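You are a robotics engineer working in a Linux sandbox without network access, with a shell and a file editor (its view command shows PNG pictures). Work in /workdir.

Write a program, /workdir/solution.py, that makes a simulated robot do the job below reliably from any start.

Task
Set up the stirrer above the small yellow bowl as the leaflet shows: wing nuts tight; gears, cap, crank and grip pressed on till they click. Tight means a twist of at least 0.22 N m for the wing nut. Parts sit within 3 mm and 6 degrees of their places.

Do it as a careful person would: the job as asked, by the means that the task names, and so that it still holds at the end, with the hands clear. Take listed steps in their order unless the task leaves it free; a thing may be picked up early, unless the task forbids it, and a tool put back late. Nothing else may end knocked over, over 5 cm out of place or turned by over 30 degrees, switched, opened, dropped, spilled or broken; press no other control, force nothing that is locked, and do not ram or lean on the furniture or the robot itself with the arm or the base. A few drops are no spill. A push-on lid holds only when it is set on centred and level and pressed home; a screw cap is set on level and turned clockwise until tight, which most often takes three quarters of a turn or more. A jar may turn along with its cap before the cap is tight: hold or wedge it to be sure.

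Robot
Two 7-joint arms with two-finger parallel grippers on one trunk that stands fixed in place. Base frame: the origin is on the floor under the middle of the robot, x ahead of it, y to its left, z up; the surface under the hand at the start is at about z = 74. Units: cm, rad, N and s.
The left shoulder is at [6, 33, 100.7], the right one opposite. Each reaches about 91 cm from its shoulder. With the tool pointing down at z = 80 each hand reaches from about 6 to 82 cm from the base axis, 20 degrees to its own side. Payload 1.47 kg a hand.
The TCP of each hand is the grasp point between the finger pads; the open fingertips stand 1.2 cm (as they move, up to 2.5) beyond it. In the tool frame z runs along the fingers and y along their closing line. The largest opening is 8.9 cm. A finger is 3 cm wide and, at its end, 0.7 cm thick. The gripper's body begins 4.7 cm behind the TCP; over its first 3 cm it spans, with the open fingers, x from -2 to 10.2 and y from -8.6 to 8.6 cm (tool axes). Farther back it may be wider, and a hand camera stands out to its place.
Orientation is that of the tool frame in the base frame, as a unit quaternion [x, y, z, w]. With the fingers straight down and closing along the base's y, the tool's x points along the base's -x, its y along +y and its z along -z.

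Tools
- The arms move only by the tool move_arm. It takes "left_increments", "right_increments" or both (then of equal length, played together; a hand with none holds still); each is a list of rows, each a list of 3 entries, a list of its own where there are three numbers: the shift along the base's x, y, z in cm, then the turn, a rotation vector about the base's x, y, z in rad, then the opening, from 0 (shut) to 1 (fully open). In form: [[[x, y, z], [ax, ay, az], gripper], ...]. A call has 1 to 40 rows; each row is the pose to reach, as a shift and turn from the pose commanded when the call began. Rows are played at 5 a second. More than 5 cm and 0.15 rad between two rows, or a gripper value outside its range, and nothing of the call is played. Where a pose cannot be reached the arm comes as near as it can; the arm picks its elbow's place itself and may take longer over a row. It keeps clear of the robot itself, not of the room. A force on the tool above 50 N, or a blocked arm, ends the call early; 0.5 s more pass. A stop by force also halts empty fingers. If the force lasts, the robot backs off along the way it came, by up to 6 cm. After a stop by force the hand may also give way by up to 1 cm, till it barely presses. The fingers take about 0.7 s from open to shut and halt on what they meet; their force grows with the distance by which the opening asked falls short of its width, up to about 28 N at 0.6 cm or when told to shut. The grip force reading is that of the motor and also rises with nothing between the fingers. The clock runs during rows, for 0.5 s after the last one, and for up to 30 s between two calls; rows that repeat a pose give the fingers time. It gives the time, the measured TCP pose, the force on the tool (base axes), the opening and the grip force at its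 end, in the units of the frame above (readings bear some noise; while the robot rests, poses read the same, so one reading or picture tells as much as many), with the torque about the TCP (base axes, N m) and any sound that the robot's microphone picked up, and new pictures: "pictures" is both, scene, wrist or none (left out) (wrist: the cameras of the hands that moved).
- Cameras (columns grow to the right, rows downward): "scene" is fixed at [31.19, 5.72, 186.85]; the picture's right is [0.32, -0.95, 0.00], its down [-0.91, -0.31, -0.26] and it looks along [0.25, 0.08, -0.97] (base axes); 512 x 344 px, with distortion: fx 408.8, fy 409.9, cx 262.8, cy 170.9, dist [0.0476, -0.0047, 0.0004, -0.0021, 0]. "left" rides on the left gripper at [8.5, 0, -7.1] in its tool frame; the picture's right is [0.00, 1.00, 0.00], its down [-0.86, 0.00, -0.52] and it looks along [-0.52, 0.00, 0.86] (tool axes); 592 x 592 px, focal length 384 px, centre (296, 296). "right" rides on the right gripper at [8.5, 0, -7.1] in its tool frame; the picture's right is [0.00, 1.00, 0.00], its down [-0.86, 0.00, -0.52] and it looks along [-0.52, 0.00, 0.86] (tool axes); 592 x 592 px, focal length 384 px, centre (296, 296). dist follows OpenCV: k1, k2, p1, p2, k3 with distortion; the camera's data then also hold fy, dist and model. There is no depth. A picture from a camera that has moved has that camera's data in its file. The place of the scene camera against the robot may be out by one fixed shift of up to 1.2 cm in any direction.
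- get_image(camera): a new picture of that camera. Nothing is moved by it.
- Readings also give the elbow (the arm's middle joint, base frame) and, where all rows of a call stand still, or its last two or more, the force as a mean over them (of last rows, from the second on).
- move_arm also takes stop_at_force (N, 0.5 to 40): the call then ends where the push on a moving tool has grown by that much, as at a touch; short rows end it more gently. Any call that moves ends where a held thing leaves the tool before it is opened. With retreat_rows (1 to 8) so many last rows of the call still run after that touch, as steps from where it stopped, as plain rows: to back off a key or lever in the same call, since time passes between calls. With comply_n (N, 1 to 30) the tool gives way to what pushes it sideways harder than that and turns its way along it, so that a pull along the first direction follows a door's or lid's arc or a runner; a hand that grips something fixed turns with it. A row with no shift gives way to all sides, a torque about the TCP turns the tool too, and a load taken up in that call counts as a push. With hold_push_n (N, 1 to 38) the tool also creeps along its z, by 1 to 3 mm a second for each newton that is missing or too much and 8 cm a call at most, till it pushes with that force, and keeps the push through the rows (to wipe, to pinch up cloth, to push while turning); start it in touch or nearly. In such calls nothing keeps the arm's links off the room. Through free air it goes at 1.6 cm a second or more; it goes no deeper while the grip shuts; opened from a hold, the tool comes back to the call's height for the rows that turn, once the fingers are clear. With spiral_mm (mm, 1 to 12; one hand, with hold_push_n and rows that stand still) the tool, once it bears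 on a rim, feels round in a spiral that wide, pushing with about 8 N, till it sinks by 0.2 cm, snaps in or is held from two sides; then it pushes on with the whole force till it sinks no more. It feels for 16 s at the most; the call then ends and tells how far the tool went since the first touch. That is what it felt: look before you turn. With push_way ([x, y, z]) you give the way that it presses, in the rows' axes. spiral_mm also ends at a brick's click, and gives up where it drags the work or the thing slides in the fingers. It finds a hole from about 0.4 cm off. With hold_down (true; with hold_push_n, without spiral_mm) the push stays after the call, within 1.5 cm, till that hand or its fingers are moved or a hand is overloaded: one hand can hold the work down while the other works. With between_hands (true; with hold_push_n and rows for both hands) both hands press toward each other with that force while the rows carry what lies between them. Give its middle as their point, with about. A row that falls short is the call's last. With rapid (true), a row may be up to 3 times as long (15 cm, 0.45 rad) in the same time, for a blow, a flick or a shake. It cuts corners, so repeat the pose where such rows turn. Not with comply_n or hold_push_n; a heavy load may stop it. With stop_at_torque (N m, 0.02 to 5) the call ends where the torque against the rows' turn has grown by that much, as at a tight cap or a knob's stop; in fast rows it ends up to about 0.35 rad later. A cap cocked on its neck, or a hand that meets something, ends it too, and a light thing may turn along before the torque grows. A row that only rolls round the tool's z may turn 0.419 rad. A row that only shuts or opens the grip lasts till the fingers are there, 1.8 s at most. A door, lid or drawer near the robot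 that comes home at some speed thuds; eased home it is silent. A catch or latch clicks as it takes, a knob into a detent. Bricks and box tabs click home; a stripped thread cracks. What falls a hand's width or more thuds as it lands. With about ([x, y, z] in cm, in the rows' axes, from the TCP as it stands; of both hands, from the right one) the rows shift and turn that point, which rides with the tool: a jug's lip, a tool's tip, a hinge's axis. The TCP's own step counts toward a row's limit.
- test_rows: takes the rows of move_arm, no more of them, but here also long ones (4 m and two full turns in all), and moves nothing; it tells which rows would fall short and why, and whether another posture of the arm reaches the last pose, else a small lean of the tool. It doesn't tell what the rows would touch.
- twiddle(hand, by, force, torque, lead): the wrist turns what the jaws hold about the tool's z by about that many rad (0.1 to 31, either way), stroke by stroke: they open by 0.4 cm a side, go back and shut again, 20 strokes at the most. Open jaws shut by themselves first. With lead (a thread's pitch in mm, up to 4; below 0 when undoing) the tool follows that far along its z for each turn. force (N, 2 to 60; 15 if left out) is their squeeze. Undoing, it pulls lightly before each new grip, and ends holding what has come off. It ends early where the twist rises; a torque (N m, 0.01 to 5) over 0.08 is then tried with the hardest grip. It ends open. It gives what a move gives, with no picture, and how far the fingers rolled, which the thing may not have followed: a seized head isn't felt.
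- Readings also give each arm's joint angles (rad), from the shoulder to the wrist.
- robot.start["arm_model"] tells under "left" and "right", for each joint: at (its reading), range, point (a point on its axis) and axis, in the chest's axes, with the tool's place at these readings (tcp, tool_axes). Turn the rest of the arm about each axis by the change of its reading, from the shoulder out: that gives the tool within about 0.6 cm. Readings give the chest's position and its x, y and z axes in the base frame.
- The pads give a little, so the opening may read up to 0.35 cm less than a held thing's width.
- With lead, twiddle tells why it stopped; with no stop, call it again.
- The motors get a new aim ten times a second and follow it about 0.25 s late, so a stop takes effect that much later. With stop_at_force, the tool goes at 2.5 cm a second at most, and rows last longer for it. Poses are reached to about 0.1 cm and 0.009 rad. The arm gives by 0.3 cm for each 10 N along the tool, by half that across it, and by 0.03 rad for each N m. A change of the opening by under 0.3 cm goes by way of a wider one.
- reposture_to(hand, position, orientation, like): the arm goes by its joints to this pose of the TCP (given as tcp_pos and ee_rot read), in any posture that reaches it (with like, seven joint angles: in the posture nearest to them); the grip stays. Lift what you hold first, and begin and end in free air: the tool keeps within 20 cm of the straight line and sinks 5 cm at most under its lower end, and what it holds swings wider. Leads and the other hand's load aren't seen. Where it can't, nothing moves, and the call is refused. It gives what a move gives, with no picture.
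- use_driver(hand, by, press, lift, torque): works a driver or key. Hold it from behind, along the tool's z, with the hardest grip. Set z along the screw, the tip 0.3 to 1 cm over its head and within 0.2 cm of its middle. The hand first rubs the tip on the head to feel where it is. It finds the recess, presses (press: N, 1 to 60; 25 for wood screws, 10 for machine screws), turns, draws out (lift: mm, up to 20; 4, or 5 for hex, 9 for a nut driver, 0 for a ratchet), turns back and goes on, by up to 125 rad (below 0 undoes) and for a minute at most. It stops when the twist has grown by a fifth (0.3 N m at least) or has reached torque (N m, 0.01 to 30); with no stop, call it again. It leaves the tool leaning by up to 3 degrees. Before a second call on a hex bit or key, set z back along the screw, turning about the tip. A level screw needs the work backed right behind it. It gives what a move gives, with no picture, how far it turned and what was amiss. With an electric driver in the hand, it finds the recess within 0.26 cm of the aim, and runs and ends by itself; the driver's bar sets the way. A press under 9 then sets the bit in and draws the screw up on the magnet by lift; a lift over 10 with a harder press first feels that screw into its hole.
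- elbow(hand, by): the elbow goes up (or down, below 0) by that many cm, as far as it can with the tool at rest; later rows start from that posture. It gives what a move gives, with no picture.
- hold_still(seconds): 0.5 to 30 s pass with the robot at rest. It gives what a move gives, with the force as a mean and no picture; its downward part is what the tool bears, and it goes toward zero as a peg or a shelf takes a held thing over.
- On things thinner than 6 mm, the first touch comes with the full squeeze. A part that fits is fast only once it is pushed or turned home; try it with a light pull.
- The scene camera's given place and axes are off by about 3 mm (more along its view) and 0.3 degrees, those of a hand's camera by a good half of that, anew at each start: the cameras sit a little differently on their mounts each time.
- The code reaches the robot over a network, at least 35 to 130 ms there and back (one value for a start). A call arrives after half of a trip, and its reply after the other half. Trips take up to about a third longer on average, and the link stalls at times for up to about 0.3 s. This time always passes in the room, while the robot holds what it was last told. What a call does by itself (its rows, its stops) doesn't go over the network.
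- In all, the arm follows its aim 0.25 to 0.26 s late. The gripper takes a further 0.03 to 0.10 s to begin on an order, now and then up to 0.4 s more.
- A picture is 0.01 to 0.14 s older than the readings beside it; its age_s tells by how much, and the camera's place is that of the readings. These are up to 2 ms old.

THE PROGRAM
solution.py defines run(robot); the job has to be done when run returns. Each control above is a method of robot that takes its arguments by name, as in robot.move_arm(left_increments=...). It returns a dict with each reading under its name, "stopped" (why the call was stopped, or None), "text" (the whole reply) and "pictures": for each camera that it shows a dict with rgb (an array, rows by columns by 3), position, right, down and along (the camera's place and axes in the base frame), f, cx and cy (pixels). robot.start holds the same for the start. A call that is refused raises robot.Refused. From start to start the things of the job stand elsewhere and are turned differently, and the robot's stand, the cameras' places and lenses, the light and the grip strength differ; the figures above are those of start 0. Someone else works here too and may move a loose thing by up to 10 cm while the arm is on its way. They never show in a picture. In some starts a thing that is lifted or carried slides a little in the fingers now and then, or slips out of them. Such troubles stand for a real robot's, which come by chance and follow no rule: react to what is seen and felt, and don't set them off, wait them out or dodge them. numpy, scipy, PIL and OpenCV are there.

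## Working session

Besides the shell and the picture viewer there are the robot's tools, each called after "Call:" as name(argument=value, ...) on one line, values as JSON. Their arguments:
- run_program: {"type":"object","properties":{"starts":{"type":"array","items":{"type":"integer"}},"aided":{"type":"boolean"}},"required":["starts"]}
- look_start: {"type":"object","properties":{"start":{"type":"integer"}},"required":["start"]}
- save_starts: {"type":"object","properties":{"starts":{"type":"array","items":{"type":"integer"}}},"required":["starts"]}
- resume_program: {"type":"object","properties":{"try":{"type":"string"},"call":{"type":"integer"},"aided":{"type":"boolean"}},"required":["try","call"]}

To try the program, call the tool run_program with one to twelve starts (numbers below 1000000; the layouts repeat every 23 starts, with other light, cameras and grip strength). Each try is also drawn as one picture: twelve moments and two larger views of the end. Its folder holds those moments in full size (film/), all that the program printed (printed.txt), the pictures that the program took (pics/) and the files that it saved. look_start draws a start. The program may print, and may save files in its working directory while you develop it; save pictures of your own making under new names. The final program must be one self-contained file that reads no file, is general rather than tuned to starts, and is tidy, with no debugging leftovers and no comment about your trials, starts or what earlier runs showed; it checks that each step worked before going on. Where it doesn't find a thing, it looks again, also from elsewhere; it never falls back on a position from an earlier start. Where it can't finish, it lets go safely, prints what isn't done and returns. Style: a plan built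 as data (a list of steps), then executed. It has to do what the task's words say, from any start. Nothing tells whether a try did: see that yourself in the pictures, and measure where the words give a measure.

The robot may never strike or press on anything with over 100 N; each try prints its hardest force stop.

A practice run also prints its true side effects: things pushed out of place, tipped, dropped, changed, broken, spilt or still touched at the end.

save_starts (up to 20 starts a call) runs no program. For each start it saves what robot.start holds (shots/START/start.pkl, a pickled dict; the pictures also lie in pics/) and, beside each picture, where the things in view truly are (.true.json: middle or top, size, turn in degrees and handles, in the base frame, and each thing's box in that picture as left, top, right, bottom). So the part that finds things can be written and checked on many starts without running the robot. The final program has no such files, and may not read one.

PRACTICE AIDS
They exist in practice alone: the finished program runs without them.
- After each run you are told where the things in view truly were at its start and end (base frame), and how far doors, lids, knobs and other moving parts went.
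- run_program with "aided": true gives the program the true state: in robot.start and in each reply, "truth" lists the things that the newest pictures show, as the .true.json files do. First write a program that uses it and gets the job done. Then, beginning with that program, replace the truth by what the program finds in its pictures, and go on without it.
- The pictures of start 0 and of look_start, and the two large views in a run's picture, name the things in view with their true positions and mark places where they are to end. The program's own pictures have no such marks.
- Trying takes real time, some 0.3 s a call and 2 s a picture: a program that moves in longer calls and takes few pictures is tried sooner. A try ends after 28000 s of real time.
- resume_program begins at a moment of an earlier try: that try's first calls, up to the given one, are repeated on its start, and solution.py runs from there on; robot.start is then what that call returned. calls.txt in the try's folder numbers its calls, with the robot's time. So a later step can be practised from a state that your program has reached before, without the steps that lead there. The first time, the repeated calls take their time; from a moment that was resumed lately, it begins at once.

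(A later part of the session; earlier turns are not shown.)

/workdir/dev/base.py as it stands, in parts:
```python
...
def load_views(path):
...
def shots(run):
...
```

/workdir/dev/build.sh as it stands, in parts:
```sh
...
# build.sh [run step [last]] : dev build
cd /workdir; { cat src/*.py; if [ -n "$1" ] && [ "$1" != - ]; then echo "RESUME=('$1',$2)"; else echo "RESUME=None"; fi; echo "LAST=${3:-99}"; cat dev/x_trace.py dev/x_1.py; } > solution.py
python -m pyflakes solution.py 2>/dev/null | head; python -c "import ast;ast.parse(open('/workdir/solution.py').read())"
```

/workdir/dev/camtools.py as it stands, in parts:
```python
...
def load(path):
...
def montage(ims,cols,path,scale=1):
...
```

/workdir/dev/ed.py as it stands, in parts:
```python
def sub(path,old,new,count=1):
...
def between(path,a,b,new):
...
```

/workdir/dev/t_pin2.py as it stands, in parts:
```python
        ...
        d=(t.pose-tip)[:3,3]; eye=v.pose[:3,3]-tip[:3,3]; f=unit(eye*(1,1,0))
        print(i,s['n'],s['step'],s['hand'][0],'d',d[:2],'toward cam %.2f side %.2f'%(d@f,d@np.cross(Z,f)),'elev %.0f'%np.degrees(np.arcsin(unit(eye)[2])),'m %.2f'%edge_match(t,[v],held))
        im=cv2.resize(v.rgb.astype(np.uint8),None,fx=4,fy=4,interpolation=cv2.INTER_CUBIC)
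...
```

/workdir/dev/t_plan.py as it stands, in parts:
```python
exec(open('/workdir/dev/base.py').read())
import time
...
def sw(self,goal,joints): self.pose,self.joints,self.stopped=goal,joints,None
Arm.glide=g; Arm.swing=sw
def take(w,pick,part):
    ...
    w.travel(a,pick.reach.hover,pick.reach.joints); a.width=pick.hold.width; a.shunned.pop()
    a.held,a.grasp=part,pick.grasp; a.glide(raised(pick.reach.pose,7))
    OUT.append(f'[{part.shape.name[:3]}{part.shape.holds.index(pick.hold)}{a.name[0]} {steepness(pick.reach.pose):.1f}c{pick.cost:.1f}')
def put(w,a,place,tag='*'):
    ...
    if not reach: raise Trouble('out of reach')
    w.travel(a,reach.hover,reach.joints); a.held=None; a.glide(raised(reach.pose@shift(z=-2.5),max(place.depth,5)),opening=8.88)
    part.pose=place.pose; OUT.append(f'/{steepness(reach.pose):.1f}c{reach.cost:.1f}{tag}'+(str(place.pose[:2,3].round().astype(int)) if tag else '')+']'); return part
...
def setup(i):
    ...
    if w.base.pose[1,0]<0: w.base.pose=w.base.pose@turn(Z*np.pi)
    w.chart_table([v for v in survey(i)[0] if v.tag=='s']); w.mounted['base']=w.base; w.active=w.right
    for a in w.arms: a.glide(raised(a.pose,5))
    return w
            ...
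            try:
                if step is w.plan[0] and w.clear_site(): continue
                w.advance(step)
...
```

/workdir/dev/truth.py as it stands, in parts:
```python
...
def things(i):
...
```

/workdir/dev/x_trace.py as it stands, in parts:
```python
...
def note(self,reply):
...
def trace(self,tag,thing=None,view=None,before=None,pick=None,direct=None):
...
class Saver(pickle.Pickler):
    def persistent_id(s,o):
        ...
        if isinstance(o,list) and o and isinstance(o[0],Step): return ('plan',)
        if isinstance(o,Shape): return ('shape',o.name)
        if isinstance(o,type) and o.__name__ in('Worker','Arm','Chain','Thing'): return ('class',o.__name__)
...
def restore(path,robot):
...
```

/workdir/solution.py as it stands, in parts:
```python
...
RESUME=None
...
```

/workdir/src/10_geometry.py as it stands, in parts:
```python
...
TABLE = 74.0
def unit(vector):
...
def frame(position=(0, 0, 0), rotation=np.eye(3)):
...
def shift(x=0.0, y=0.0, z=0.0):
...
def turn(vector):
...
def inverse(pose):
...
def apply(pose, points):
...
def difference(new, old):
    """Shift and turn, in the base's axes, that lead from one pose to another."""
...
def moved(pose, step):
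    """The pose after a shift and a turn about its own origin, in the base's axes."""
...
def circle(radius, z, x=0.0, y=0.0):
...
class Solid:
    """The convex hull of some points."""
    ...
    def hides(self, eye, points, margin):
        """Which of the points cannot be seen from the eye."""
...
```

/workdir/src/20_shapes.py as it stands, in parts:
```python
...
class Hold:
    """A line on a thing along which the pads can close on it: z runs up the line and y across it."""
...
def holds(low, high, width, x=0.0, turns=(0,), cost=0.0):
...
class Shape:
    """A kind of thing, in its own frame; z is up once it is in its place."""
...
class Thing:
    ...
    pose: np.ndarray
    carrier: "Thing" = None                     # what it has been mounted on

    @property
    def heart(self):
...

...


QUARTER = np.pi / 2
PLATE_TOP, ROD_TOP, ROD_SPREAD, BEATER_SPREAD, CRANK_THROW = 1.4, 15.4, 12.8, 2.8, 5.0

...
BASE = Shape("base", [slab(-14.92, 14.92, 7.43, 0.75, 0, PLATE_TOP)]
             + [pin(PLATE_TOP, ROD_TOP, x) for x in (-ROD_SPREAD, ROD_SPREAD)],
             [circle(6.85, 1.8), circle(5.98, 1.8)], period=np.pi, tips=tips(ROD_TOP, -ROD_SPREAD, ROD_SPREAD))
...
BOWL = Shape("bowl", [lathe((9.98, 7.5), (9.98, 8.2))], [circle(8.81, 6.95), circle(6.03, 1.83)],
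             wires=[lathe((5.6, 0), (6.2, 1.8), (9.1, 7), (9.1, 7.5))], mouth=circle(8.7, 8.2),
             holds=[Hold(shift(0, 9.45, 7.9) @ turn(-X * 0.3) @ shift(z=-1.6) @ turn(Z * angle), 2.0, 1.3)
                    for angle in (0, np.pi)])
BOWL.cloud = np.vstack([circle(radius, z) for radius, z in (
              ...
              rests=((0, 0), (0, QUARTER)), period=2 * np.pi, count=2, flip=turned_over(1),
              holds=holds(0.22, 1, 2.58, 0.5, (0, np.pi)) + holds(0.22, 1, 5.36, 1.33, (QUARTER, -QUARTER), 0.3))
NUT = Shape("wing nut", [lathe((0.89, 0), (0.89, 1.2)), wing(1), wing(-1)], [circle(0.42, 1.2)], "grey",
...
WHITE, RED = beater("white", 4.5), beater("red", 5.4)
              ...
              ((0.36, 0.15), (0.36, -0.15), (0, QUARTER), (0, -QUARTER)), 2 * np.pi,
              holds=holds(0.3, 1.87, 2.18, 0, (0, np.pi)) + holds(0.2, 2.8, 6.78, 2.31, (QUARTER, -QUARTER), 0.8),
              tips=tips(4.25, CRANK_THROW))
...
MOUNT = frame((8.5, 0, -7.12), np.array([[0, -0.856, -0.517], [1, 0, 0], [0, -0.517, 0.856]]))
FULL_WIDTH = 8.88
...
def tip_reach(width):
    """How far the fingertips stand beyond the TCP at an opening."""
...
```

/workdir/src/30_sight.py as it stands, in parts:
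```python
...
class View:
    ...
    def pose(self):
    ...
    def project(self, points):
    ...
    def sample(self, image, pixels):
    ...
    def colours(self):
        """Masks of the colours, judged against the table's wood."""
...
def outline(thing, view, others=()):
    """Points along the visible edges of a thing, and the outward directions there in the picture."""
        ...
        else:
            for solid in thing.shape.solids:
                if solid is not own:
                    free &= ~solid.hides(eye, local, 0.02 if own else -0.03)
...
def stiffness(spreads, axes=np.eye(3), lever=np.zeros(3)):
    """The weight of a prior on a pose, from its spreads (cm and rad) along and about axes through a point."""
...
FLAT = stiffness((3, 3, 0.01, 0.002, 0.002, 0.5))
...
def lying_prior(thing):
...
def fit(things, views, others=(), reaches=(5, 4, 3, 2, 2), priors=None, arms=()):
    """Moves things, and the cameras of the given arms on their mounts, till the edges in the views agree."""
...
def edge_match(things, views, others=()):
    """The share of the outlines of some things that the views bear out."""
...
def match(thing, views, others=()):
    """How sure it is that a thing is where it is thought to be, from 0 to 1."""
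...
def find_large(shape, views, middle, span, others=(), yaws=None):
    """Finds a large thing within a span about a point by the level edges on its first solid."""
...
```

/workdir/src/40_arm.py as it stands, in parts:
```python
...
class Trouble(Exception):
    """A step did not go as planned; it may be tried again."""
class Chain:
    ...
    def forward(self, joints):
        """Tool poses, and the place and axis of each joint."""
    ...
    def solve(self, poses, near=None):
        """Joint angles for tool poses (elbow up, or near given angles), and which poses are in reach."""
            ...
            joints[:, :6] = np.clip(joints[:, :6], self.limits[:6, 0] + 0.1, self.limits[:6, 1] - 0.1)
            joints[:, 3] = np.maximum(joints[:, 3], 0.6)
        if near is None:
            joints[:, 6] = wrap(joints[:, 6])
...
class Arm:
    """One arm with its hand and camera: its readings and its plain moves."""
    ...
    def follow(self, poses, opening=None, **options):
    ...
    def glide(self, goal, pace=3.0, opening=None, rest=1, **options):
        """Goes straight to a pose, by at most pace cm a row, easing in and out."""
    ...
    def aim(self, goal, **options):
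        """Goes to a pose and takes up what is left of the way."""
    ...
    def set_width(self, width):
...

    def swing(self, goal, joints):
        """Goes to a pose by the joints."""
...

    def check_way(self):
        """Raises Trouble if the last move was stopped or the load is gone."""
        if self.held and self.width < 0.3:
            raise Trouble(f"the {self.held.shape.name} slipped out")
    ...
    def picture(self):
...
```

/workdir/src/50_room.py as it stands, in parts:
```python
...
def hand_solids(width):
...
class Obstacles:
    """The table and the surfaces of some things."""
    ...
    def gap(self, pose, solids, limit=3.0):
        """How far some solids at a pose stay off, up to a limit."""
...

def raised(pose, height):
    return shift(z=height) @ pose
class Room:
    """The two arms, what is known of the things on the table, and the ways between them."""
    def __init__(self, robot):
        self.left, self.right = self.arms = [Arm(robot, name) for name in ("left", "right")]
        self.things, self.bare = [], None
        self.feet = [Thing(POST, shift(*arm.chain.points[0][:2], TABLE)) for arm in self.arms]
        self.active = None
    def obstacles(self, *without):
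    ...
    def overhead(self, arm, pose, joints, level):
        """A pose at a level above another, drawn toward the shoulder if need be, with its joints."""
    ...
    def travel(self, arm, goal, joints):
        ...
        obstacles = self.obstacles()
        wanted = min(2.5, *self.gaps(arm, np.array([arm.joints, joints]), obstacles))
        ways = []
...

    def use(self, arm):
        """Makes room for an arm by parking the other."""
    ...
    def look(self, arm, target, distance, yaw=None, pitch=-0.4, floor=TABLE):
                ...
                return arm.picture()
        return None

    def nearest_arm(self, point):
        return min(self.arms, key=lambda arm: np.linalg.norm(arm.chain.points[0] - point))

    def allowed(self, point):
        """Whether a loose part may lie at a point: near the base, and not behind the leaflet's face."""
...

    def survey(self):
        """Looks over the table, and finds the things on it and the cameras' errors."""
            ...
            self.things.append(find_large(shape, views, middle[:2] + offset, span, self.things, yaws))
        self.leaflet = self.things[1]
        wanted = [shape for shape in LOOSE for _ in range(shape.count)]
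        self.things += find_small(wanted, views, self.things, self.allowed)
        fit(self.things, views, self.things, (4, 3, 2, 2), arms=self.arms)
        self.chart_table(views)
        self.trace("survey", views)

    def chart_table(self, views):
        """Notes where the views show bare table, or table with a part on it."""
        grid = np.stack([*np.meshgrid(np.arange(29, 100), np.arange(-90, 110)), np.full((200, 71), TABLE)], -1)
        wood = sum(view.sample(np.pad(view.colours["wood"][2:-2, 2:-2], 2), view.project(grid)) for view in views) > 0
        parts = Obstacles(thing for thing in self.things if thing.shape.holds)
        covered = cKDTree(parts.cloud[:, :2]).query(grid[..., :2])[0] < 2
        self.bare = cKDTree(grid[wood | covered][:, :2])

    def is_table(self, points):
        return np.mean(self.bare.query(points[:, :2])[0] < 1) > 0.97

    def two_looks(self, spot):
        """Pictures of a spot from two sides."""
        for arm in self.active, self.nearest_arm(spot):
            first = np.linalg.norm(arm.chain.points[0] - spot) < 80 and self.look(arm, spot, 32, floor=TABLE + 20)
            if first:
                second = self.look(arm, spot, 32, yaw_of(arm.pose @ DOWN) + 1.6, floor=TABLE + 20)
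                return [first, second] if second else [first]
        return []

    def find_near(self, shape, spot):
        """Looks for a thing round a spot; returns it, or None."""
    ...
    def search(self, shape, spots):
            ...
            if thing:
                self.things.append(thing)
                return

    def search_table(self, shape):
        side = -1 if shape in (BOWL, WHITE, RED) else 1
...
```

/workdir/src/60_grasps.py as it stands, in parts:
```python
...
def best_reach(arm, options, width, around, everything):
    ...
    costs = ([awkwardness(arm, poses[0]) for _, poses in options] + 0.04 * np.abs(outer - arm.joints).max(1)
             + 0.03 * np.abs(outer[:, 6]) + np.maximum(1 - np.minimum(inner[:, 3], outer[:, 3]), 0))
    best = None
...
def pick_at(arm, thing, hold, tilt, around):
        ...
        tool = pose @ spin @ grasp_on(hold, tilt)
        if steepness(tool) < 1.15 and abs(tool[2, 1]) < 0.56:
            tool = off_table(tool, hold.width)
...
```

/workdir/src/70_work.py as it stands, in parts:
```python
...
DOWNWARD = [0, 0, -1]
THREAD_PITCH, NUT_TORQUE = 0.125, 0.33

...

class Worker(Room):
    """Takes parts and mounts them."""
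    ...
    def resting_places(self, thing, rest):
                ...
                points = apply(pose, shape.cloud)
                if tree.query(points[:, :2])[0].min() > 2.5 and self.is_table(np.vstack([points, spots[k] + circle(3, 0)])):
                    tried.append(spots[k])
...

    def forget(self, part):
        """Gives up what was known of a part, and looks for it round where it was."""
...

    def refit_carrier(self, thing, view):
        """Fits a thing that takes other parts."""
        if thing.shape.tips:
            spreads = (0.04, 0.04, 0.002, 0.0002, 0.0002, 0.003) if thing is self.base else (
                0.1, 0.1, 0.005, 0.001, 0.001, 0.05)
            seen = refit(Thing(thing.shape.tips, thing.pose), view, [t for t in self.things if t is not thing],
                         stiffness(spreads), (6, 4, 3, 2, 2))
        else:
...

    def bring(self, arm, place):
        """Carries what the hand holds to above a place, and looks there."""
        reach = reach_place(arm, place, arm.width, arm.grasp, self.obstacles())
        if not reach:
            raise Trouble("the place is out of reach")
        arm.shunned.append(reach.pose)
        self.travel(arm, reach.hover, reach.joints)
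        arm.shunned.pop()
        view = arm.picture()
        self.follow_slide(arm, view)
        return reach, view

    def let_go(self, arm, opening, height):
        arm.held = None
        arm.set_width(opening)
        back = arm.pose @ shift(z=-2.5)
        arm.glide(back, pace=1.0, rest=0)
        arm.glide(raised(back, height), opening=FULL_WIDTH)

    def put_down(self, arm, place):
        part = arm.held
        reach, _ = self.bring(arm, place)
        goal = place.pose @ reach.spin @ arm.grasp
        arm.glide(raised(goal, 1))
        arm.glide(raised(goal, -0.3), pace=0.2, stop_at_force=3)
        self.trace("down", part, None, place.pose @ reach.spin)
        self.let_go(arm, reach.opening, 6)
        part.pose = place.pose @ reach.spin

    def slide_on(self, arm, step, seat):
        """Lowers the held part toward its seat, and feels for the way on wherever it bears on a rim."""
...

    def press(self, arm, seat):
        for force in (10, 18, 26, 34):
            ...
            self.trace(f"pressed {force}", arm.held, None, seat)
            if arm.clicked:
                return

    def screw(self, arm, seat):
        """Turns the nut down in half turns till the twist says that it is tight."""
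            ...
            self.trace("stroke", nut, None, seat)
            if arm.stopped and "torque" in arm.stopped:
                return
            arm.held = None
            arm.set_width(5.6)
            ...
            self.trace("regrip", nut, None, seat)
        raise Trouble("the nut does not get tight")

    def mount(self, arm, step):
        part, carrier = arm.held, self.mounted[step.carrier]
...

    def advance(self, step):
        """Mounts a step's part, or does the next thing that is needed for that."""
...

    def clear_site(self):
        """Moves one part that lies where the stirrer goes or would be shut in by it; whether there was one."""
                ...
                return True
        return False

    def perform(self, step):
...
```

View /workdir/pics/a.png

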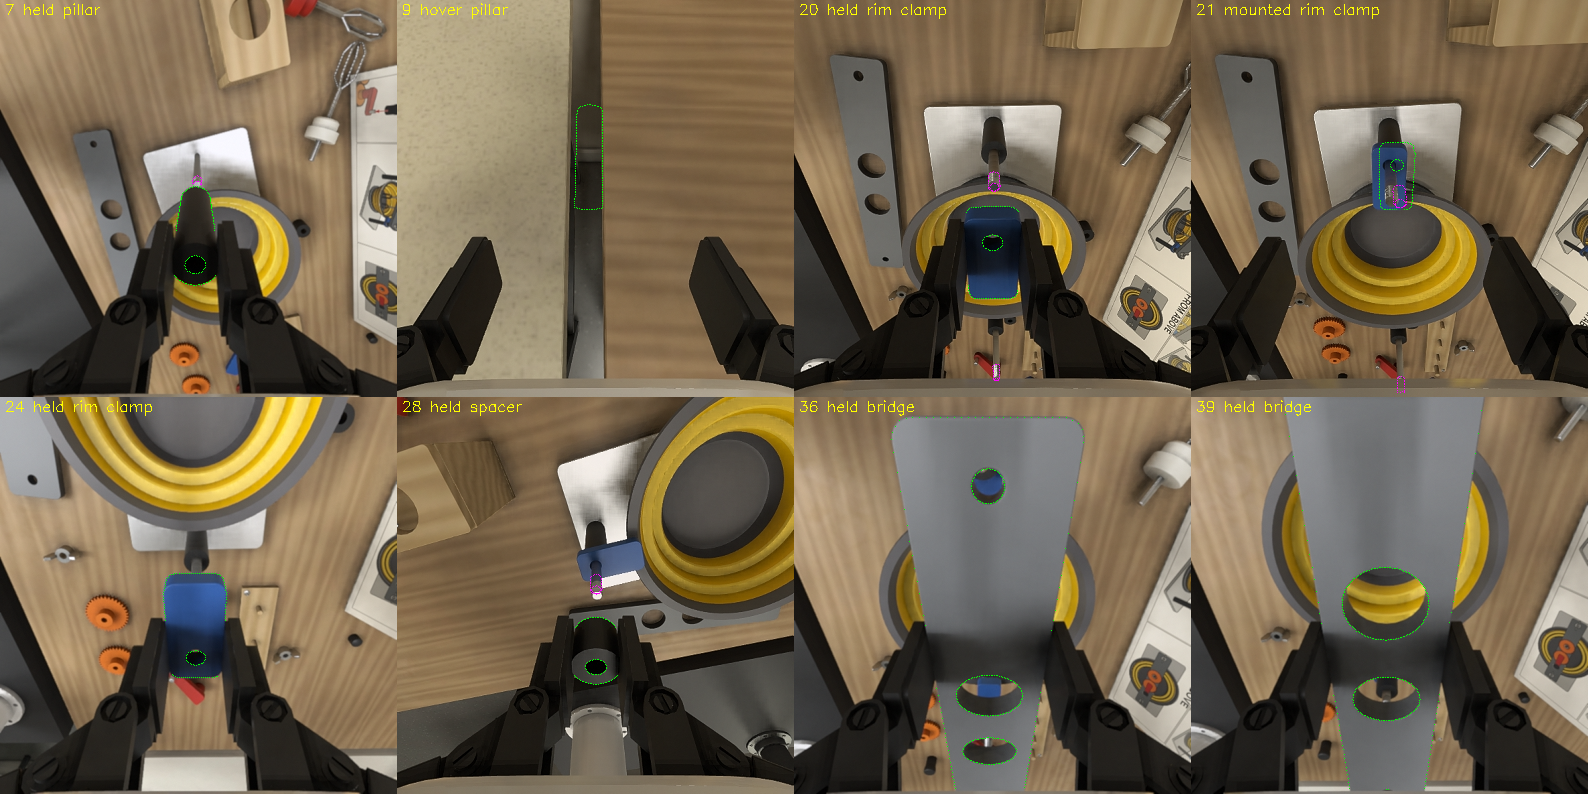

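```bash
cd /workdir; export OMP_NUM_THREADS=1 OPENBLAS_NUM_THREADS=1; cat > dev/m8.py <<'E'
exec(open('/workdir/dev/base.py').read())
for run,ns in (('013_start11',(2,3,6,7,8,11,12,16,17)),('013_start7',(2,3)),('013_start4',(2,3))):
    S,_=shots(run)
    for s in S:
        if s['n'] in ns and s['shape']=='bowl':
            v=s['view']; v.arm.camera_error=s['err']; tool=s['tool']; pads=apply(tool,Z*0.0); best=None
            for a in np.arange(-0.9,0.91,0.1):
                t=Thing(BOWL,frame(pads)@turn(tool[:3,0]*a)@frame(-pads)@s['before'])
                fit([t],[v],(),(20,14,10,6,4,3,2),[stiffness((1,1,1,.3,.3,.3),lever=pads-t.pose[:3,3])]); m=edge_match([t],[v])
                if not best or m>best[0]: best=m,t
            g=inverse(best[1].pose)@tool; r=unit(g[:3,3]*(1,1,0))
            print(run,s['n'],s['tag'],'m %.2f w %.2f'%(best[0],s['width']),'tcp r %.2f z %.2f'%(g[:3,3]@r,g[2,3]),'tilt %.2f'%math.atan2(-g[:3,2]@r,-g[2,2]),'side %.2f'%g[2,0])
E
python dev/m8.py
cat > dev/load.py <<'E'
exec(open('/workdir/dev/base.py').read())
import io
os.chdir('/tmp'); RESUME=None
exec(open('/workdir/dev/x_trace.py').read()); Room.trace=lambda *a,**k:None
import __main__
def cp(run,k): return restore(f'/workdir/runs/{run}/cp{k:02d}.pkl',None)
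E
python - <<'E'
import pickle,pickletools
d=open('/workdir/runs/013_start3/cp00.pkl','rb').read(); print(len(d))
E
python - <<'E'
exec(open('/workdir/dev/load.py').read())
w=cp('013_start3',0)
part=w.loose(RED)[0]; pick,stop=w.plan_move(part); print(stop.pose)
r=reach_place(pick.arm,stop,3.96,pick.grasp,w.obstacles(part)); print(r.hover,r.joints,pick.reach.joints)
E
```

```text
013_start11 2 anchor m 0.73 w 1.30 tcp r 9.72 z 8.66 tilt 0.31 side -0.00
013_start11 3 held m 0.36 w 1.30 tcp r 9.64 z 7.86 tilt 0.56 side 0.03
013_start11 6 held m 0.17 w 1.20 tcp r 10.02 z 9.45 tilt 0.57 side 0.02
013_start11 7 held m 0.23 w 1.10 tcp r 8.77 z 7.52 tilt 0.87 side -0.05
013_start11 8 held m 0.74 w 1.10 tcp r 9.74 z 8.18 tilt 0.69 side -0.02
013_start11 11 held m 0.21 w 1.10 tcp r 9.76 z 8.98 tilt 0.69 side 0.01
013_start11 12 held m 0.30 w 1.10 tcp r 8.84 z 6.98 tilt 0.58 side -0.05
013_start11 16 held m 0.22 w 1.10 tcp r 9.51 z 8.76 tilt 0.92 side -0.03
013_start11 17 held m 0.37 w 1.10 tcp r 10.08 z 9.37 tilt 0.79 side -0.04
013_start7 2 anchor m 0.52 w 1.20 tcp r 9.75 z 8.35 tilt 0.33 side -0.01
013_start7 3 held m 0.65 w 1.20 tcp r 10.03 z 8.45 tilt 0.74 side 0.10
013_start4 2 anchor m 0.78 w 1.30 tcp r 9.74 z 8.60 tilt 0.31 side -0.00
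013_start4 3 held m 0.76 w 1.30 tcp r 9.76 z 8.56 tilt 0.35 side -0.01
246019
[[-0.091 -0.    -0.996 35.   ]
 [ 0.    -1.     0.    75.   ]
 [-0.996  0.     0.091 76.218]
 [ 0.     0.     0.     1.   ]]
[[-1.     0.    -0.02  34.209]
 [ 0.     1.    -0.    75.   ]
 [ 0.02   0.    -1.    82.981]
 [ 0.     0.     0.     1.   ]] [-0.969  0.31  -0.004  2.064 -0.022  0.779  2.184] [-1.141  0.012  0.721  2.462 -2.259 -0.328  0.282]
```

```bash
cd /workdir; python dev/show.py 013_start4 0.67 0 43 44 47 49
```

```text
(no output)
```

View /workdir/pics/a.png

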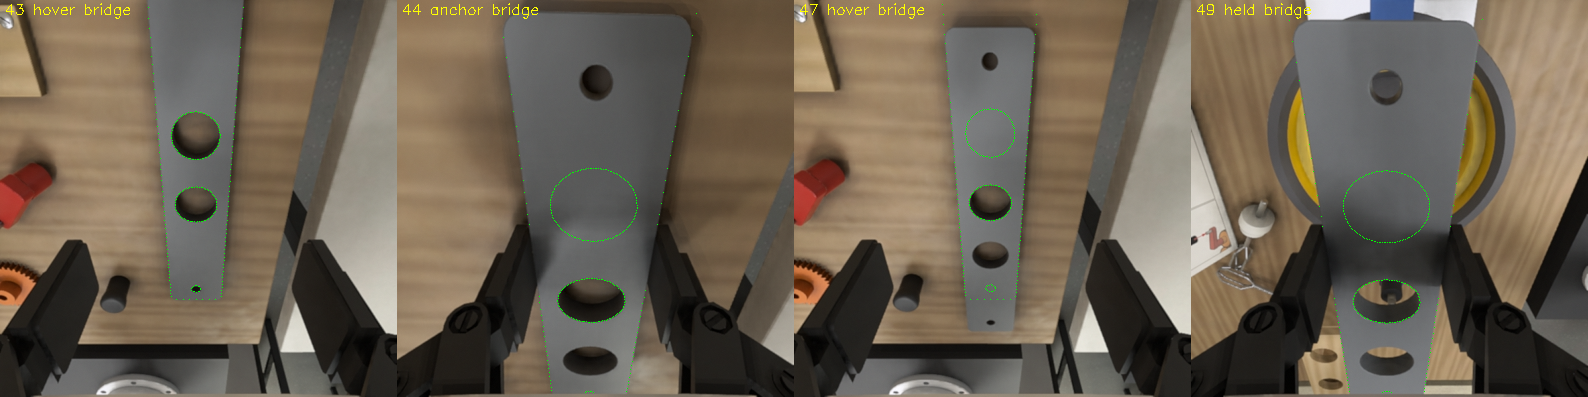

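```bash
cd /workdir; cp -r src src_old2; cat > /tmp/e1.py <<'E'
from ed import *
# shapes
sub('src/20_shapes.py','''             holds=[Hold(shift(0, 9.45, 7.9) @ turn(-X * 0.3) @ shift(z=-1.6) @ turn(Z * angle), 2.0, 1.3)
''','''             holds=[Hold(shift(0, 9.4, 7.85) @ turn(-X * 0.72) @ shift(z=-3.1) @ turn(Z * angle), 3.4, 1.25)
''')
sub('src/20_shapes.py','''    carrier: "Thing" = None                     # what it has been mounted on
''','''    carrier: "Thing" = None                     # what it has been mounted on
    needed: float = 0.5                         # the match at which a picture counts as showing it
''')
sub('src/20_shapes.py','''QUARTER = np.pi / 2
''','''def joined(things):
    """Some things as one, in the frame of the first."""
    shape = Shape("whole", [], period=2 * np.pi)
    for thing in things:
        pose = inverse(things[0].pose) @ thing.pose
        shape.solids += [Solid(apply(pose, solid.points)) for solid in thing.shape.solids]
        shape.wires += [Solid(apply(pose, solid.points)) for solid in thing.shape.wires]
        shape.rims += [apply(pose, rim) for rim in thing.shape.rims if thing.shape.mouth is None]
    return Thing(shape, things[0].pose)


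QUARTER = np.pi / 2
''')
sub('src/20_shapes.py','''holds=holds(0.22, 1, 2.58, 0.5, (0, np.pi)) + holds(0.22, 1, 5.36, 1.33, (QUARTER, -QUARTER), 0.3))''',
'''holds=holds(0.22, 1, 2.58, 0.5) + holds(0.22, 1, 2.58, 0.5, (np.pi,), 0.1)
              + holds(0.22, 1, 5.36, 1.33, (QUARTER, -QUARTER), 0.3))''')
sub('src/20_shapes.py','''holds=holds(0.3, 1.87, 2.18, 0, (0, np.pi)) + holds(0.2, 2.8, 6.78, 2.31, (QUARTER, -QUARTER), 0.8),''',
'''holds=holds(0.3, 1.87, 2.18) + holds(0.3, 1.87, 2.18, 0, (np.pi,), 0.1)
              + holds(0.2, 2.8, 6.78, 2.31, (QUARTER, -QUARTER), 0.8),''')
sub('src/30_sight.py','''            for solid in thing.shape.solids:
                if solid is not own:''','''            for solid in thing.shape.solids + thing.shape.wires:
                if solid is not own:''')
# arm
sub('src/40_arm.py','''            joints[:, 3] = np.maximum(joints[:, 3], 0.6)
''','''            joints[:, [3, 5]] = np.maximum(joints[:, [3, 5]], (0.6, 0.25))
''')
between('src/40_arm.py','    def swing(self','    def check_way','''    def sweep(self, postures):
        """Takes the tool, at an even and moderate speed, along the path that it has in some postures."""
        poses = self.chain.forward(postures)[0]
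        steps = np.array([difference(new, old) for old, new in zip(poses, poses[1:])]).reshape(-1, 2, 3)
        ends = np.r_[0, np.cumsum((np.linalg.norm(steps, axis=2) / (4.2, 0.125)).max(1) + 1e-6)]
        calls = int(ends[-1] / 36) + 1
        rows = np.arange(int(ends[-1] / calls) + 3)
        shares = np.cumsum(np.minimum(np.minimum(rows + 1, len(rows) - rows), 3))
        for call in range(calls):
            along = (call + shares / shares[-1]) * ends[-1] / calls
            self.follow(self.chain.forward(np.array([np.interp(along, ends, angles) for angles in postures.T]).T)[0])
            self.check_way()

    def swing(self, goal, joints):
        """Goes to a pose by the joints, or else along the tool's path on that way."""
        orientation = Rotation.from_matrix(goal[:3, :3]).as_quat()
        try:
            self.note(self.robot.reposture_to(hand=self.name, position=goal[:3, 3].tolist(),
                                              orientation=orientation.tolist(), like=joints.tolist()))
        except self.robot.Refused:
            self.sweep(np.linspace(self.joints, joints, 30))
        self.check_way()

    def is_at(self, goal):
        return np.linalg.norm(difference(goal, self.pose) * (1, 1, 1, 12, 12, 12)) < 1.2

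    @property
    def slipped(self):
        return bool(self.held) and (self.width < 0.25 or "left the tool" in (self.stopped or ""))

''')
sub('src/40_arm.py','if self.held and self.width < 0.3:','if self.slipped:')
# room
between('src/50_room.py','''        wanted = min(2.5, *self.gaps''','    def use(self','''        wanted, ways = min(2.5, *self.gaps(arm, np.array([arm.joints, joints]), obstacles)), []
        for level in min(arm.pose[2, 3], goal[2, 3]) + np.arange(0, 40, 4):
            start, first = self.overhead(arm, arm.pose, arm.joints, level)
            end, last = self.overhead(arm, goal, joints, level)
            count = int(np.abs(last - first)[:6].sum() * 20 + abs(last - first)[6] * 4) + 2
            legs = np.linspace(arm.joints, first, 6), np.linspace(first, last, count), np.linspace(last, joints, 6)
            up, across, down = (min(self.gaps(arm, leg, obstacles)) for leg in legs)
            ways.append((min(min(up, down) - wanted + 0.5, across - 2.8), start, end, legs))
            if ways[-1][0] >= 0:
                break
        spare, start, end, legs = max(ways, key=lambda way: way[0])
        if spare < -2:
            raise Trouble("there is no clear way")
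        if arm.held:
            arm.sweep(np.vstack(legs))
            if not arm.is_at(goal):
                arm.swing(goal, joints)
        else:
            if start is not arm.pose:
                arm.glide(start, rest=0)
                arm.check_way()
            arm.swing(end, legs[1][-1])
            if end is not goal:
                arm.glide(goal)
                arm.check_way()
        if not arm.is_at(goal):
            raise Trouble(f"the {arm.name} arm falls short")

''')
sub('src/50_room.py','''        self.things, self.bare = [], None
''','''        self.things, self.base, self.leaflet = [], None, None
        self.wood_votes, self.table_edges = np.zeros(TABLE_GRID.shape[:2]), None
''')
sub('src/50_room.py','''def raised(pose''','''TABLE_GRID = np.stack([*np.meshgrid(np.arange(14, 116), np.arange(-90, 120)), np.full((210, 102), TABLE)], -1)


def raised(pose''')
between('src/50_room.py','    def allowed(self','    def survey(self','''    def chart_table(self, views):
        """Adds what some views show of the table's wood, and outlines the table anew."""
        for view in views:
            votes = np.pad((2.0 * view.colours["wood"] - view.unblocked)[2:-2, 2:-2], 2)
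            self.wood_votes += view.sample(votes, view.project(TABLE_GRID))
        wood = cv2.morphologyEx((self.wood_votes > 0).astype(np.uint8), cv2.MORPH_OPEN, np.ones((3, 3), np.uint8))
        _, labels = cv2.connectedComponents(wood, connectivity=4)
        near = np.bincount(labels[np.linalg.norm(TABLE_GRID - self.base.pose[:3, 3], axis=-1) < 28])
        table = np.isin(labels, np.flatnonzero(near > 0.2 * near[1:].max())) & (labels > 0)
        self.table_edges = ConvexHull(TABLE_GRID[table][:, :2]).equations

    def on_table(self, points):
        """How far within the table's edge some points all are."""
        return -(np.atleast_2d(points)[:, :2] @ self.table_edges[:, :2].T + self.table_edges[:, 2]).max()

    def allowed(self, point):
        """Whether a loose part may lie at a point: on the table, and not behind the leaflet's face."""
        ahead, aside, _ = apply(inverse(self.leaflet.pose), point)
        return self.on_table(point) > 0.3 and not (ahead > 0 and abs(aside) < 21)

''')
between('src/50_room.py','''        self.chart_table(views)
        self.trace("survey"''','    def two_looks','''        self.trace("survey", views)

''')
sub('src/50_room.py','''        self.leaflet = self.things[1]
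''','''        self.leaflet = self.things[1]
        self.chart_table(views)
''')
sub('src/50_room.py','''            return None
        if shape.colour:''','''            return None
        self.chart_table(views)
        if shape.colour:''')
sub('src/50_room.py','''                self.things.append(thing)
                return
''','''                self.things.append(thing)
                return thing
        return None
''')
sub('src/60_grasps.py','abs(tool[2, 1]) < 0.56','abs(tool[2, 1]) < 0.56 + 0.25 * abs(hold.pose[2, 1])')
sub('src/60_grasps.py','+ 0.03 * np.abs(outer[:, 6]) +','+ 0.03 * np.abs(outer[:, 6]) + 0.1 * inner[:, 4] ** 2\n             +')
# work
W='src/70_work.py'
sub(W,'self.is_table(np.vstack([points, spots[k] + circle(3, 0)]))','self.on_table(points) > 6')
sub(W,'THREAD_PITCH, NUT_TORQUE = 0.125, 0.33','THREAD_LENGTH, THREAD_PITCH, NUT_TORQUE = 1.47, 0.125, 0.33')
sub(W,'''class Worker(Room):''','''def displacement(thing, pose):
    """How far any point of a thing would move if it took a pose."""
    return np.linalg.norm(apply(pose, thing.shape.points) - apply(thing.pose, thing.shape.points), axis=1).max()


class Worker(Room):''')
between(W,'    def forget(self','    def refit_carrier','''    def others(self, thing):
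        return [other for other in self.things if other is not thing]

    def forget(self, part):
        """Gives up what was known of a part, and looks for it round where it was."""
        self.things.remove(part)
        found = self.search(part.shape, [part.heart])
        if found and np.linalg.norm(found.heart - part.heart) < 0.6:
            found.needed = max(part.needed - 0.12, 0.2)

    def take(self, pick, part):
        arm, hold, reach = pick.arm, pick.hold, pick.reach
        part.pose = levelled(part) @ reach.spin
        arm.shunned.append(reach.pose)
        self.travel(arm, reach.hover, reach.joints)
        if arm.width < 6:
            arm.set_width(FULL_WIDTH)
        view, others = arm.picture(), self.others(part)
        seen = refit(part, view, others, lying_prior(part), (10, 7, 5, 3, 2))
        self.trace("hover", seen, view, part.pose)
        if match(seen, [view], others) < part.needed:
            self.forget(part)
            raise Trouble(f"the {part.shape.name} is not where it was")
        part.pose = seen.pose
        goal = off_table(part.pose @ pick.grasp, hold.width)
        arm.aim(goal @ shift(z=-4), opening=reach.opening)
        arm.glide(goal, pace=0.5, stop_at_force=5)
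        if not arm.stopped:
            arm.set_width(0)
        self.trace("closed", part)
        if arm.stopped or arm.width < 0.2 or abs(arm.width + 0.1 - hold.width) > 0.5 or not self.anchor(arm, part, hold):
            arm.set_width(reach.opening)
            arm.glide(reach.hover, pace=1.5)
            arm.set_width(FULL_WIDTH)
            self.forget(part)
            raise Trouble(f"the fingers missed the {part.shape.name}")
        self.lift(arm)
        arm.shunned.pop()

    def anchor(self, arm, part, hold):
        """Measures how the fingers have closed on a part that still lies; whether it is there."""
        middle = apply(inverse(arm.pose) @ part.pose @ hold.pose, Z * hold.length / 2)
        part.pose = frame(-middle[1] * arm.pose[:3, 1]) @ part.pose
        firm = lying_prior(part) is FLAT and abs(arm.pose[2, 1]) < 0.1
        spreads = (0.1, 0.1, 0.01, 0.003, 0.003, 0.05) if firm else (0.15, 0.15, 0.1, 0.03, 0.03, 0.05)
        view, others = arm.picture(), self.others(part)
        prior = stiffness(spreads, lever=apply(arm.pose, middle) - part.pose[:3, 3])
        seen = refit(part, view, others, prior, (12, 8, 6, 4, 3, 2))
        self.trace("anchor", seen, view, part.pose)
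        if match(seen, [view], others) > part.needed - 0.03:
            part.pose = seen.pose
            arm.held, arm.grasp = part, inverse(part.pose) @ arm.pose
        return arm.held is part

    def lift(self, arm):
        """Draws the held part clear of what is round it: straight up, or else back along the fingers."""
        obstacles, ways = self.obstacles(), []
        for way in Z, unit(0.3 * Z - arm.pose[:3, 2]):
            gaps = [obstacles.gap(frame(way * length) @ arm.held.pose, arm.held.shape.solids + arm.held.shape.wires)
                    for length in range(20)]
            poses = [frame(way * length) @ arm.pose for length in range(20)]
            length = next((k for k in range(4, 20) if gaps[k] > 2.8), 7)
            tightest = min(obstacles.gap(pose, hand_solids(arm.width), 0.3) for pose in poses[1:length])
            ways.append((min(min(gaps[1:length]) - gaps[0], 0) + tightest + 0.25 * (way is Z), poses[length]))
        arm.glide(max(ways, key=lambda way: way[0])[1], pace=1.5, rest=0)
        arm.check_way()

    def follow_slide(self, arm, view):
        """Takes account of how the held part has moved in the fingers."""
        part, fits = arm.held, []
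        pads = apply(arm.pose, Z * (tip_reach(arm.width) - 1))
        spreads = (0.3, 0.1, 0.3, 0.1, 0.1, 0.03) if part.shape is BOWL else (0.1, 0.02, 0.4, 0.003, 0.1, 0.01)
        for sink, swing in itertools.product((0, 0.4), (0, 0.12, -0.12, 0.3, -0.3)):
            slid = Thing(part.shape, frame(pads - sink * Z) @ turn(swing * arm.pose[:3, 1]) @ frame(-pads) @ part.pose)
            prior = stiffness(spreads, arm.pose[:3, :3], pads - part.pose[:3, 3])
            seen = refit(slid, view, (), prior, (14, 10, 7, 5, 3, 2))
            fits.append((edge_match([seen], [view]), seen))
            if fits[-1][0] > 0.62:
                break
        merit, seen = max(fits, key=lambda found: found[0] + 0.06 * (found is fits[0]))
        self.trace("held", seen, view, part.pose)
        if merit > 0.3 and displacement(part, seen.pose) > 0.12:
            part.pose, arm.grasp = seen.pose, inverse(seen.pose) @ arm.pose

    def follow_stirrer(self, view):
        """Takes account of how the stirrer has been shifted; whether the view leaves no doubt that it is there."""
        parts = list(self.mounted.values())
        whole, others = joined(parts), [thing for thing in self.things if thing not in parts]
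        seen = refit(whole, view, others, stiffness((0.5, 0.5, 0.002, 0.0002, 0.0002, 0.03)), (14, 10, 7, 5, 3, 2))
        before, after = (edge_match([thing], [view], others) for thing in (whole, seen))
        self.trace(f"stirrer {before:.2f} {after:.2f} {len(outline(whole, view, others)[0])} {difference(seen.pose, whole.pose)[[0, 1, 5]].round(3)}")
        if after > before + 0.08:
            self.move_along(self.base, seen.pose)
        return after > 0.18 or len(outline(whole, view, others)[0]) < 150

''')
sub(W,'(0.04, 0.04, 0.002, 0.0002, 0.0002, 0.003)','(0.07, 0.07, 0.002, 0.0002, 0.0002, 0.005)')
sub(W,'''view, [t for t in self.things if t is not thing],
                         stiffness(spreads), (6, 4, 3, 2, 2))''','''view, self.others(thing), stiffness(spreads), (6, 4, 3, 2, 2))''')
between(W,'    def bring(self','    def put_down','''    def bring(self, arm, place):
        """Carries what the hand holds to above a place, high enough to see past it if it can, and looks there."""
        reach = reach_place(arm, place, arm.width, arm.grasp, self.obstacles())
        if not reach:
            raise Trouble("the place is out of reach")
        poses = [raised(reach.hover, height) for height in (0, 3, 8)]
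        postures, within = arm.chain.solve(poses, near=reach.joints)
        target = apply(place.pose, circle(0.5, place.depth + arm.held.shape.points[:, 2].min()))
        for k, pose in enumerate(poses):
            back = arm.grasp @ inverse(pose)
            eye, points = apply(arm.grasp, MOUNT[:3, 3]), apply(back, target)
            within[k] &= not any(solid.hides(eye, points, 0.2).any() for solid in arm.held.shape.solids)
        arm.shunned.append(reach.pose)
        self.travel(arm, poses[within.argmax()], postures[within.argmax()])
        arm.shunned.pop()
        view = arm.picture()
        self.follow_slide(arm, view)
        return reach, view

    def let_go(self, arm, opening, height):
        arm.held = None
        arm.set_width(opening)
        back = arm.pose @ shift(z=-4.5)
        arm.glide(back, pace=1.2, rest=0)
        arm.glide(raised(back, height), opening=FULL_WIDTH)

''')
sub(W,'''        arm.glide(raised(goal, 1))
''','''        arm.glide(raised(goal, 1.2))
        arm.check_way()
''')
sub(W,'self.let_go(arm, reach.opening, 6)','self.let_go(arm, reach.opening, 4)')
between(W,'    def slide_on(self','    def press(self','''    def sink(self, arm, seat, level):
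        """Lowers the held part to a level above its seat, unless it bears on something; whether it is there freely."""
        start, torque = arm.held.pose[2, 3] - seat[2, 3], arm.torque
        slow = np.linspace(min(start, level + 0.8), level, 7)[1:]
        levels = [*np.linspace(start, slow[0], int(abs(start - slow[0]) / 2) + 2)[1:], *slow[1:]]
        arm.play([np.r_[0, 0, height - start, 0, 0, 0] for height in levels], stop_at_force=5)
        self.trace("sunk", arm.held, None, seat)
        return arm.held.pose[2, 3] - seat[2, 3] < level + 0.22 and (
            level < 0 or np.linalg.norm((arm.torque - torque)[:2]) < 0.15)

    def wiggle(self, arm, radius):
        """Rubs the held part round in a small circle, bearing lightly, so that it can slip over an edge."""
        ring = [np.r_[radius * math.cos(a), radius * math.sin(a), -0.14, 0, 0, 0] for a in np.arange(10) * 0.7]
        arm.play(ring + [np.r_[0, 0, -0.14, 0, 0, 0]])
        self.trace(f"wiggle {radius}", arm.held)

    def slide_on(self, arm, step, seat):
        """Lowers the held part over the edges on its way, toward its seat; whether it gets there."""
        edges = [step.depth - 0.4] + [step.depth - THREAD_LENGTH - 0.4] * (step.carrier == "base")
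        for level in [edge for edge in edges if edge > step.stop + 0.2] + [step.stop - 0.05]:
            radii = [0.13, 0.2, 0.3]
            while not self.sink(arm, seat, level):
                if arm.slipped or not radii:
                    return False
                self.wiggle(arm, radii.pop(0))
        return not arm.slipped

''')
sub(W,'''            if arm.clicked:
                return
''','''            if arm.clicked:
                return True
        return False
''')
sub(W,'''            if arm.stopped and "torque" in arm.stopped:
                return
''','''            if arm.stopped and "torque" in arm.stopped:
                return True
''')
sub(W,'''        raise Trouble("the nut does not get tight")
''','''        return False
''')
between(W,'    def mount(self','    def advance(self','''    def set_on(self, arm, step):
        """Carries the held part to its place and slides it on; returns the Reach, the seat and whether it is on."""
        carrier = self.mounted[step.carrier]
        reach, view = self.bring(arm, self.place_for(step))
        if not self.follow_stirrer(view):
            self.find_base_again()
            reach, view = self.bring(arm, self.place_for(step))
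        self.refit_carrier(carrier, view)
        seat = carrier.pose @ step.seat @ reach.spin
        arm.aim(raised(seat @ arm.grasp, step.depth + 0.4))
        self.trace("above", arm.held, None, raised(seat, step.depth + 0.4))
        return reach, seat, not arm.slipped and self.slide_on(arm, step, seat)

    def mount(self, arm, step):
        part = arm.held
        reach, seat, on = self.set_on(arm, step)
        if not on and not arm.slipped:
            self.lift(arm)
            reach, seat, on = self.set_on(arm, step)
            if not on and not arm.slipped:
                raise Trouble(f"the {step.name} does not go on")
        fast = step.finish == "set" or on and {"press": self.press, "screw": self.screw}[step.finish](arm, seat)
        self.let_go(arm, reach.opening, max(step.depth - 2, 3))
        self.confirm(arm, step, part, fast)

    def confirm(self, arm, step, part, fast):
        """Looks whether a part sits in its place, and notes it as mounted or as loose."""
        view, others, carrier = arm.picture(), self.others(part), self.mounted[step.carrier]
        self.follow_stirrer(view)
        seat, play, fits = carrier.pose @ step.seat, 0.3 if step.shape is BOWL else 0.1, []
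        if step.finish == "screw":
            seat = nearest_spin(seat, part.pose)
        for height in 0, max(step.depth - THREAD_LENGTH, 0.5), step.depth:
            seen = refit(Thing(step.shape, raised(seat, height)), view, others, stiffness((play, play, 0.1, 0.02, 0.02, 0.2)))
            fits.append((match(seen, [view], others) + 0.1 * (height == 0), seen))
        merit, seen = max(fits, key=lambda found: found[0])
        self.trace("mounted", seen, view, seat)
        error = difference(seen.pose, seat)
        seated = merit > 0.45 and max(np.linalg.norm(error[:2]), abs(error[2]), 3 * np.linalg.norm(error[3:])) < 0.23
        if fast and (seated or step.finish != "set"):
            part.pose = moved(seat, error * (1, 1, 0, 0, 0, 1) * seated)
            part.carrier, self.mounted[step.name] = carrier, part
            for thing in carrier, part:
                if thing.shape.tips:
                    self.refit_carrier(thing, view)
            return
        if merit > 0.55:
            part.pose = seen.pose
        else:
            self.forget(part)
        raise Trouble(f"the {step.name} is not home")

    def free_hands(self):
        """Puts down whatever a hand still holds after a trouble, or looks for what it has lost."""
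        arm = self.active
        part = arm.held
        if arm.slipped:
            arm.held = None
            arm.glide(raised(arm.pose, 4), opening=FULL_WIDTH)
            self.forget(part)
        elif part:
            self.lift(arm)
            around = self.obstacles()
            for rest in part.shape.rests:
                for stop in itertools.islice(self.resting_places(part, rest), 24):
                    if reach_place(arm, stop, arm.width, arm.grasp, around):
                        return self.put_down(arm, stop)
            raise Trouble(f"there is no place for the {part.shape.name}")

''')
between(W,'    def clear_site(self',None,'''    def persist(self, name, action, tries):
        """Repeats an action, with free hands, till it tells that its work is done; whether it is."""
        for _ in range(tries):
            try:
                self.free_hands()
                if action():
                    return True
            except Trouble as trouble:
                print(f"{name}: {trouble}")
                self.trace(f"!! {trouble}")
        return False

    def clear_site(self):
        """Moves one part that lies where the stirrer goes or would be shut in by it; whether none is left."""
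        stirrer = cKDTree(Obstacles(self.planned(step.name) for step in self.plan).cloud)
        for part in self.loose():
            site = Obstacles(self.site(self.next_step(part.shape)))
            if part.shape is not BOWL and self.cleared.count(part) < 2 and (
                    stirrer.query(part.cloud)[0].min() < 1.0
                    or not any(pick.cost < 2.5 for pick in picks(self.arms, part, site))):
                self.cleared.append(part)
                self.move_aside(part)
                return False
        return True

    def perform(self, step):
        """Works at a step till it is done; whether it is."""
        return self.persist(step.name, lambda: self.advance(step) or step.name in self.mounted, 12)
''')
sub('dev/x_1.py',"w.mounted['base']=w.base\n","w.mounted['base']=w.base; w.persist('clear',w.clear_site,8)\n")
sub('dev/x_trace.py',"        if isinstance(o,Shape): return ('shape',o.name)","        if isinstance(o,Shape): return ('shape',o.name)")
sub('dev/t_plan.py',"Arm.glide=g; Arm.swing=sw","def swp(self,P): self.pose,self.joints,self.stopped=self.chain.forward(P[-1:])[0][0],P[-1],None\nArm.glide=g; Arm.swing=sw; Arm.sweep=swp")
sub('dev/t_plan.py',"a.glide(raised(pick.reach.pose,7))","a.glide(pick.reach.pose); part.pose=a.pose@inverse(a.grasp); w.lift(a)")
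sub('dev/t_plan.py',"if step is w.plan[0] and w.clear_site(): continue","if step is w.plan[0] and not w.clear_site(): continue")
sub('dev/t_plan.py',"reach.pose@shift(z=-2.5),max(place.depth,5)","reach.pose@shift(z=-4.5),max(place.depth-2,3)")
E
PYTHONPATH=dev python /tmp/e1.py; dev/build.sh
cat > dev/t_tab.py <<'E'
exec(open('/workdir/dev/base.py').read())
ims=[]
for f in sys.argv[1:]:
    V,_=load_views(f'/workdir/runs/{f}/views.pkl'); V=[v for v in V if v.tag=='s']
    w=Room.__new__(Room); w.wood_votes=np.zeros(TABLE_GRID.shape[:2]); w.base=find_large(BASE,V[:1],(55,20),(25,25)); w.chart_table(V)
    im=np.zeros(TABLE_GRID.shape,np.uint8); im[...,0]=200*(w.wood_votes>0); im[...,2]=120*((TABLE_GRID[...,:2]@w.table_edges[:,:2].T+w.table_edges[:,2]).max(-1)<=0); im[...,1]=60*(w.wood_votes!=0)
    im=np.ascontiguousarray(im.transpose(1,0,2)[::-1,::-1]); cv2.putText(im,f[-7:],(2,10),0,.35,(255,255,0)); ims.append(im)
    b=w.base.pose[:3,3]; print(f,[round(max(d for d in np.arange(0,90,.5) if w.on_table(b+d*u)>0),1) for u in (-X,Y,-Y)],end='; ')
montage(ims,6,'/workdir/pics/a.png',1)
E
export OMP_NUM_THREADS=1 OPENBLAS_NUM_THREADS=1; python dev/t_tab.py $(cd runs; ls -d 008_* 009_* 013_* | tr '\n' ' ')
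```

```text
008_start0 [np.float64(26.5), np.float64(56.5), np.float64(62.5)]; 008_start1 [np.float64(32.5), np.float64(57.0), np.float64(61.0)]; 008_start2 [np.float64(22.5), np.float64(62.5), np.float64(56.5)]; 008_start6 [np.float64(31.0), np.float64(58.5), np.float64(62.5)]; 009_start10 [np.float64(25.5), np.float64(58.0), np.float64(61.5)]; 009_start11 [np.float64(25.0), np.float64(60.0), np.float64(59.0)]; 009_start12 [np.float64(24.5), np.float64(60.5), np.float64(60.0)]; 009_start13 [np.float64(27.5), np.float64(59.5), np.float64(60.0)]; 009_start14 [np.float64(24.5), np.float64(60.5), np.float64(58.5)]; 009_start17 [np.float64(24.5), np.float64(57.0), np.float64(60.5)]; 009_start21 [np.float64(24.5), np.float64(60.0), np.float64(60.0)]; 009_start3 [np.float64(25.0), np.float64(60.0), np.float64(60.0)]; 009_start4 [np.float64(23.5), np.float64(59.5), np.float64(60.0)]; 009_start5 [np.float64(27.0), np.float64(60.0), np.float64(60.5)]; 009_start7 [np.float64(24.0), np.float64(59.5), np.float64(60.5)]; 009_start9 [np.float64(22.5), np.float64(58.0), np.float64(60.5)]; 013_start11 [np.float64(25.0), np.float64(60.0), np.float64(59.0)]; 013_start3 [np.float64(25.0), np.float64(60.0), np.float64(60.0)]; 013_start4 [np.float64(23.5), np.float64(60.0), np.float64(60.0)]; 013_start7 [np.float64(24.0), np.float64(59.5), np.float64(60.5)]; 
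```

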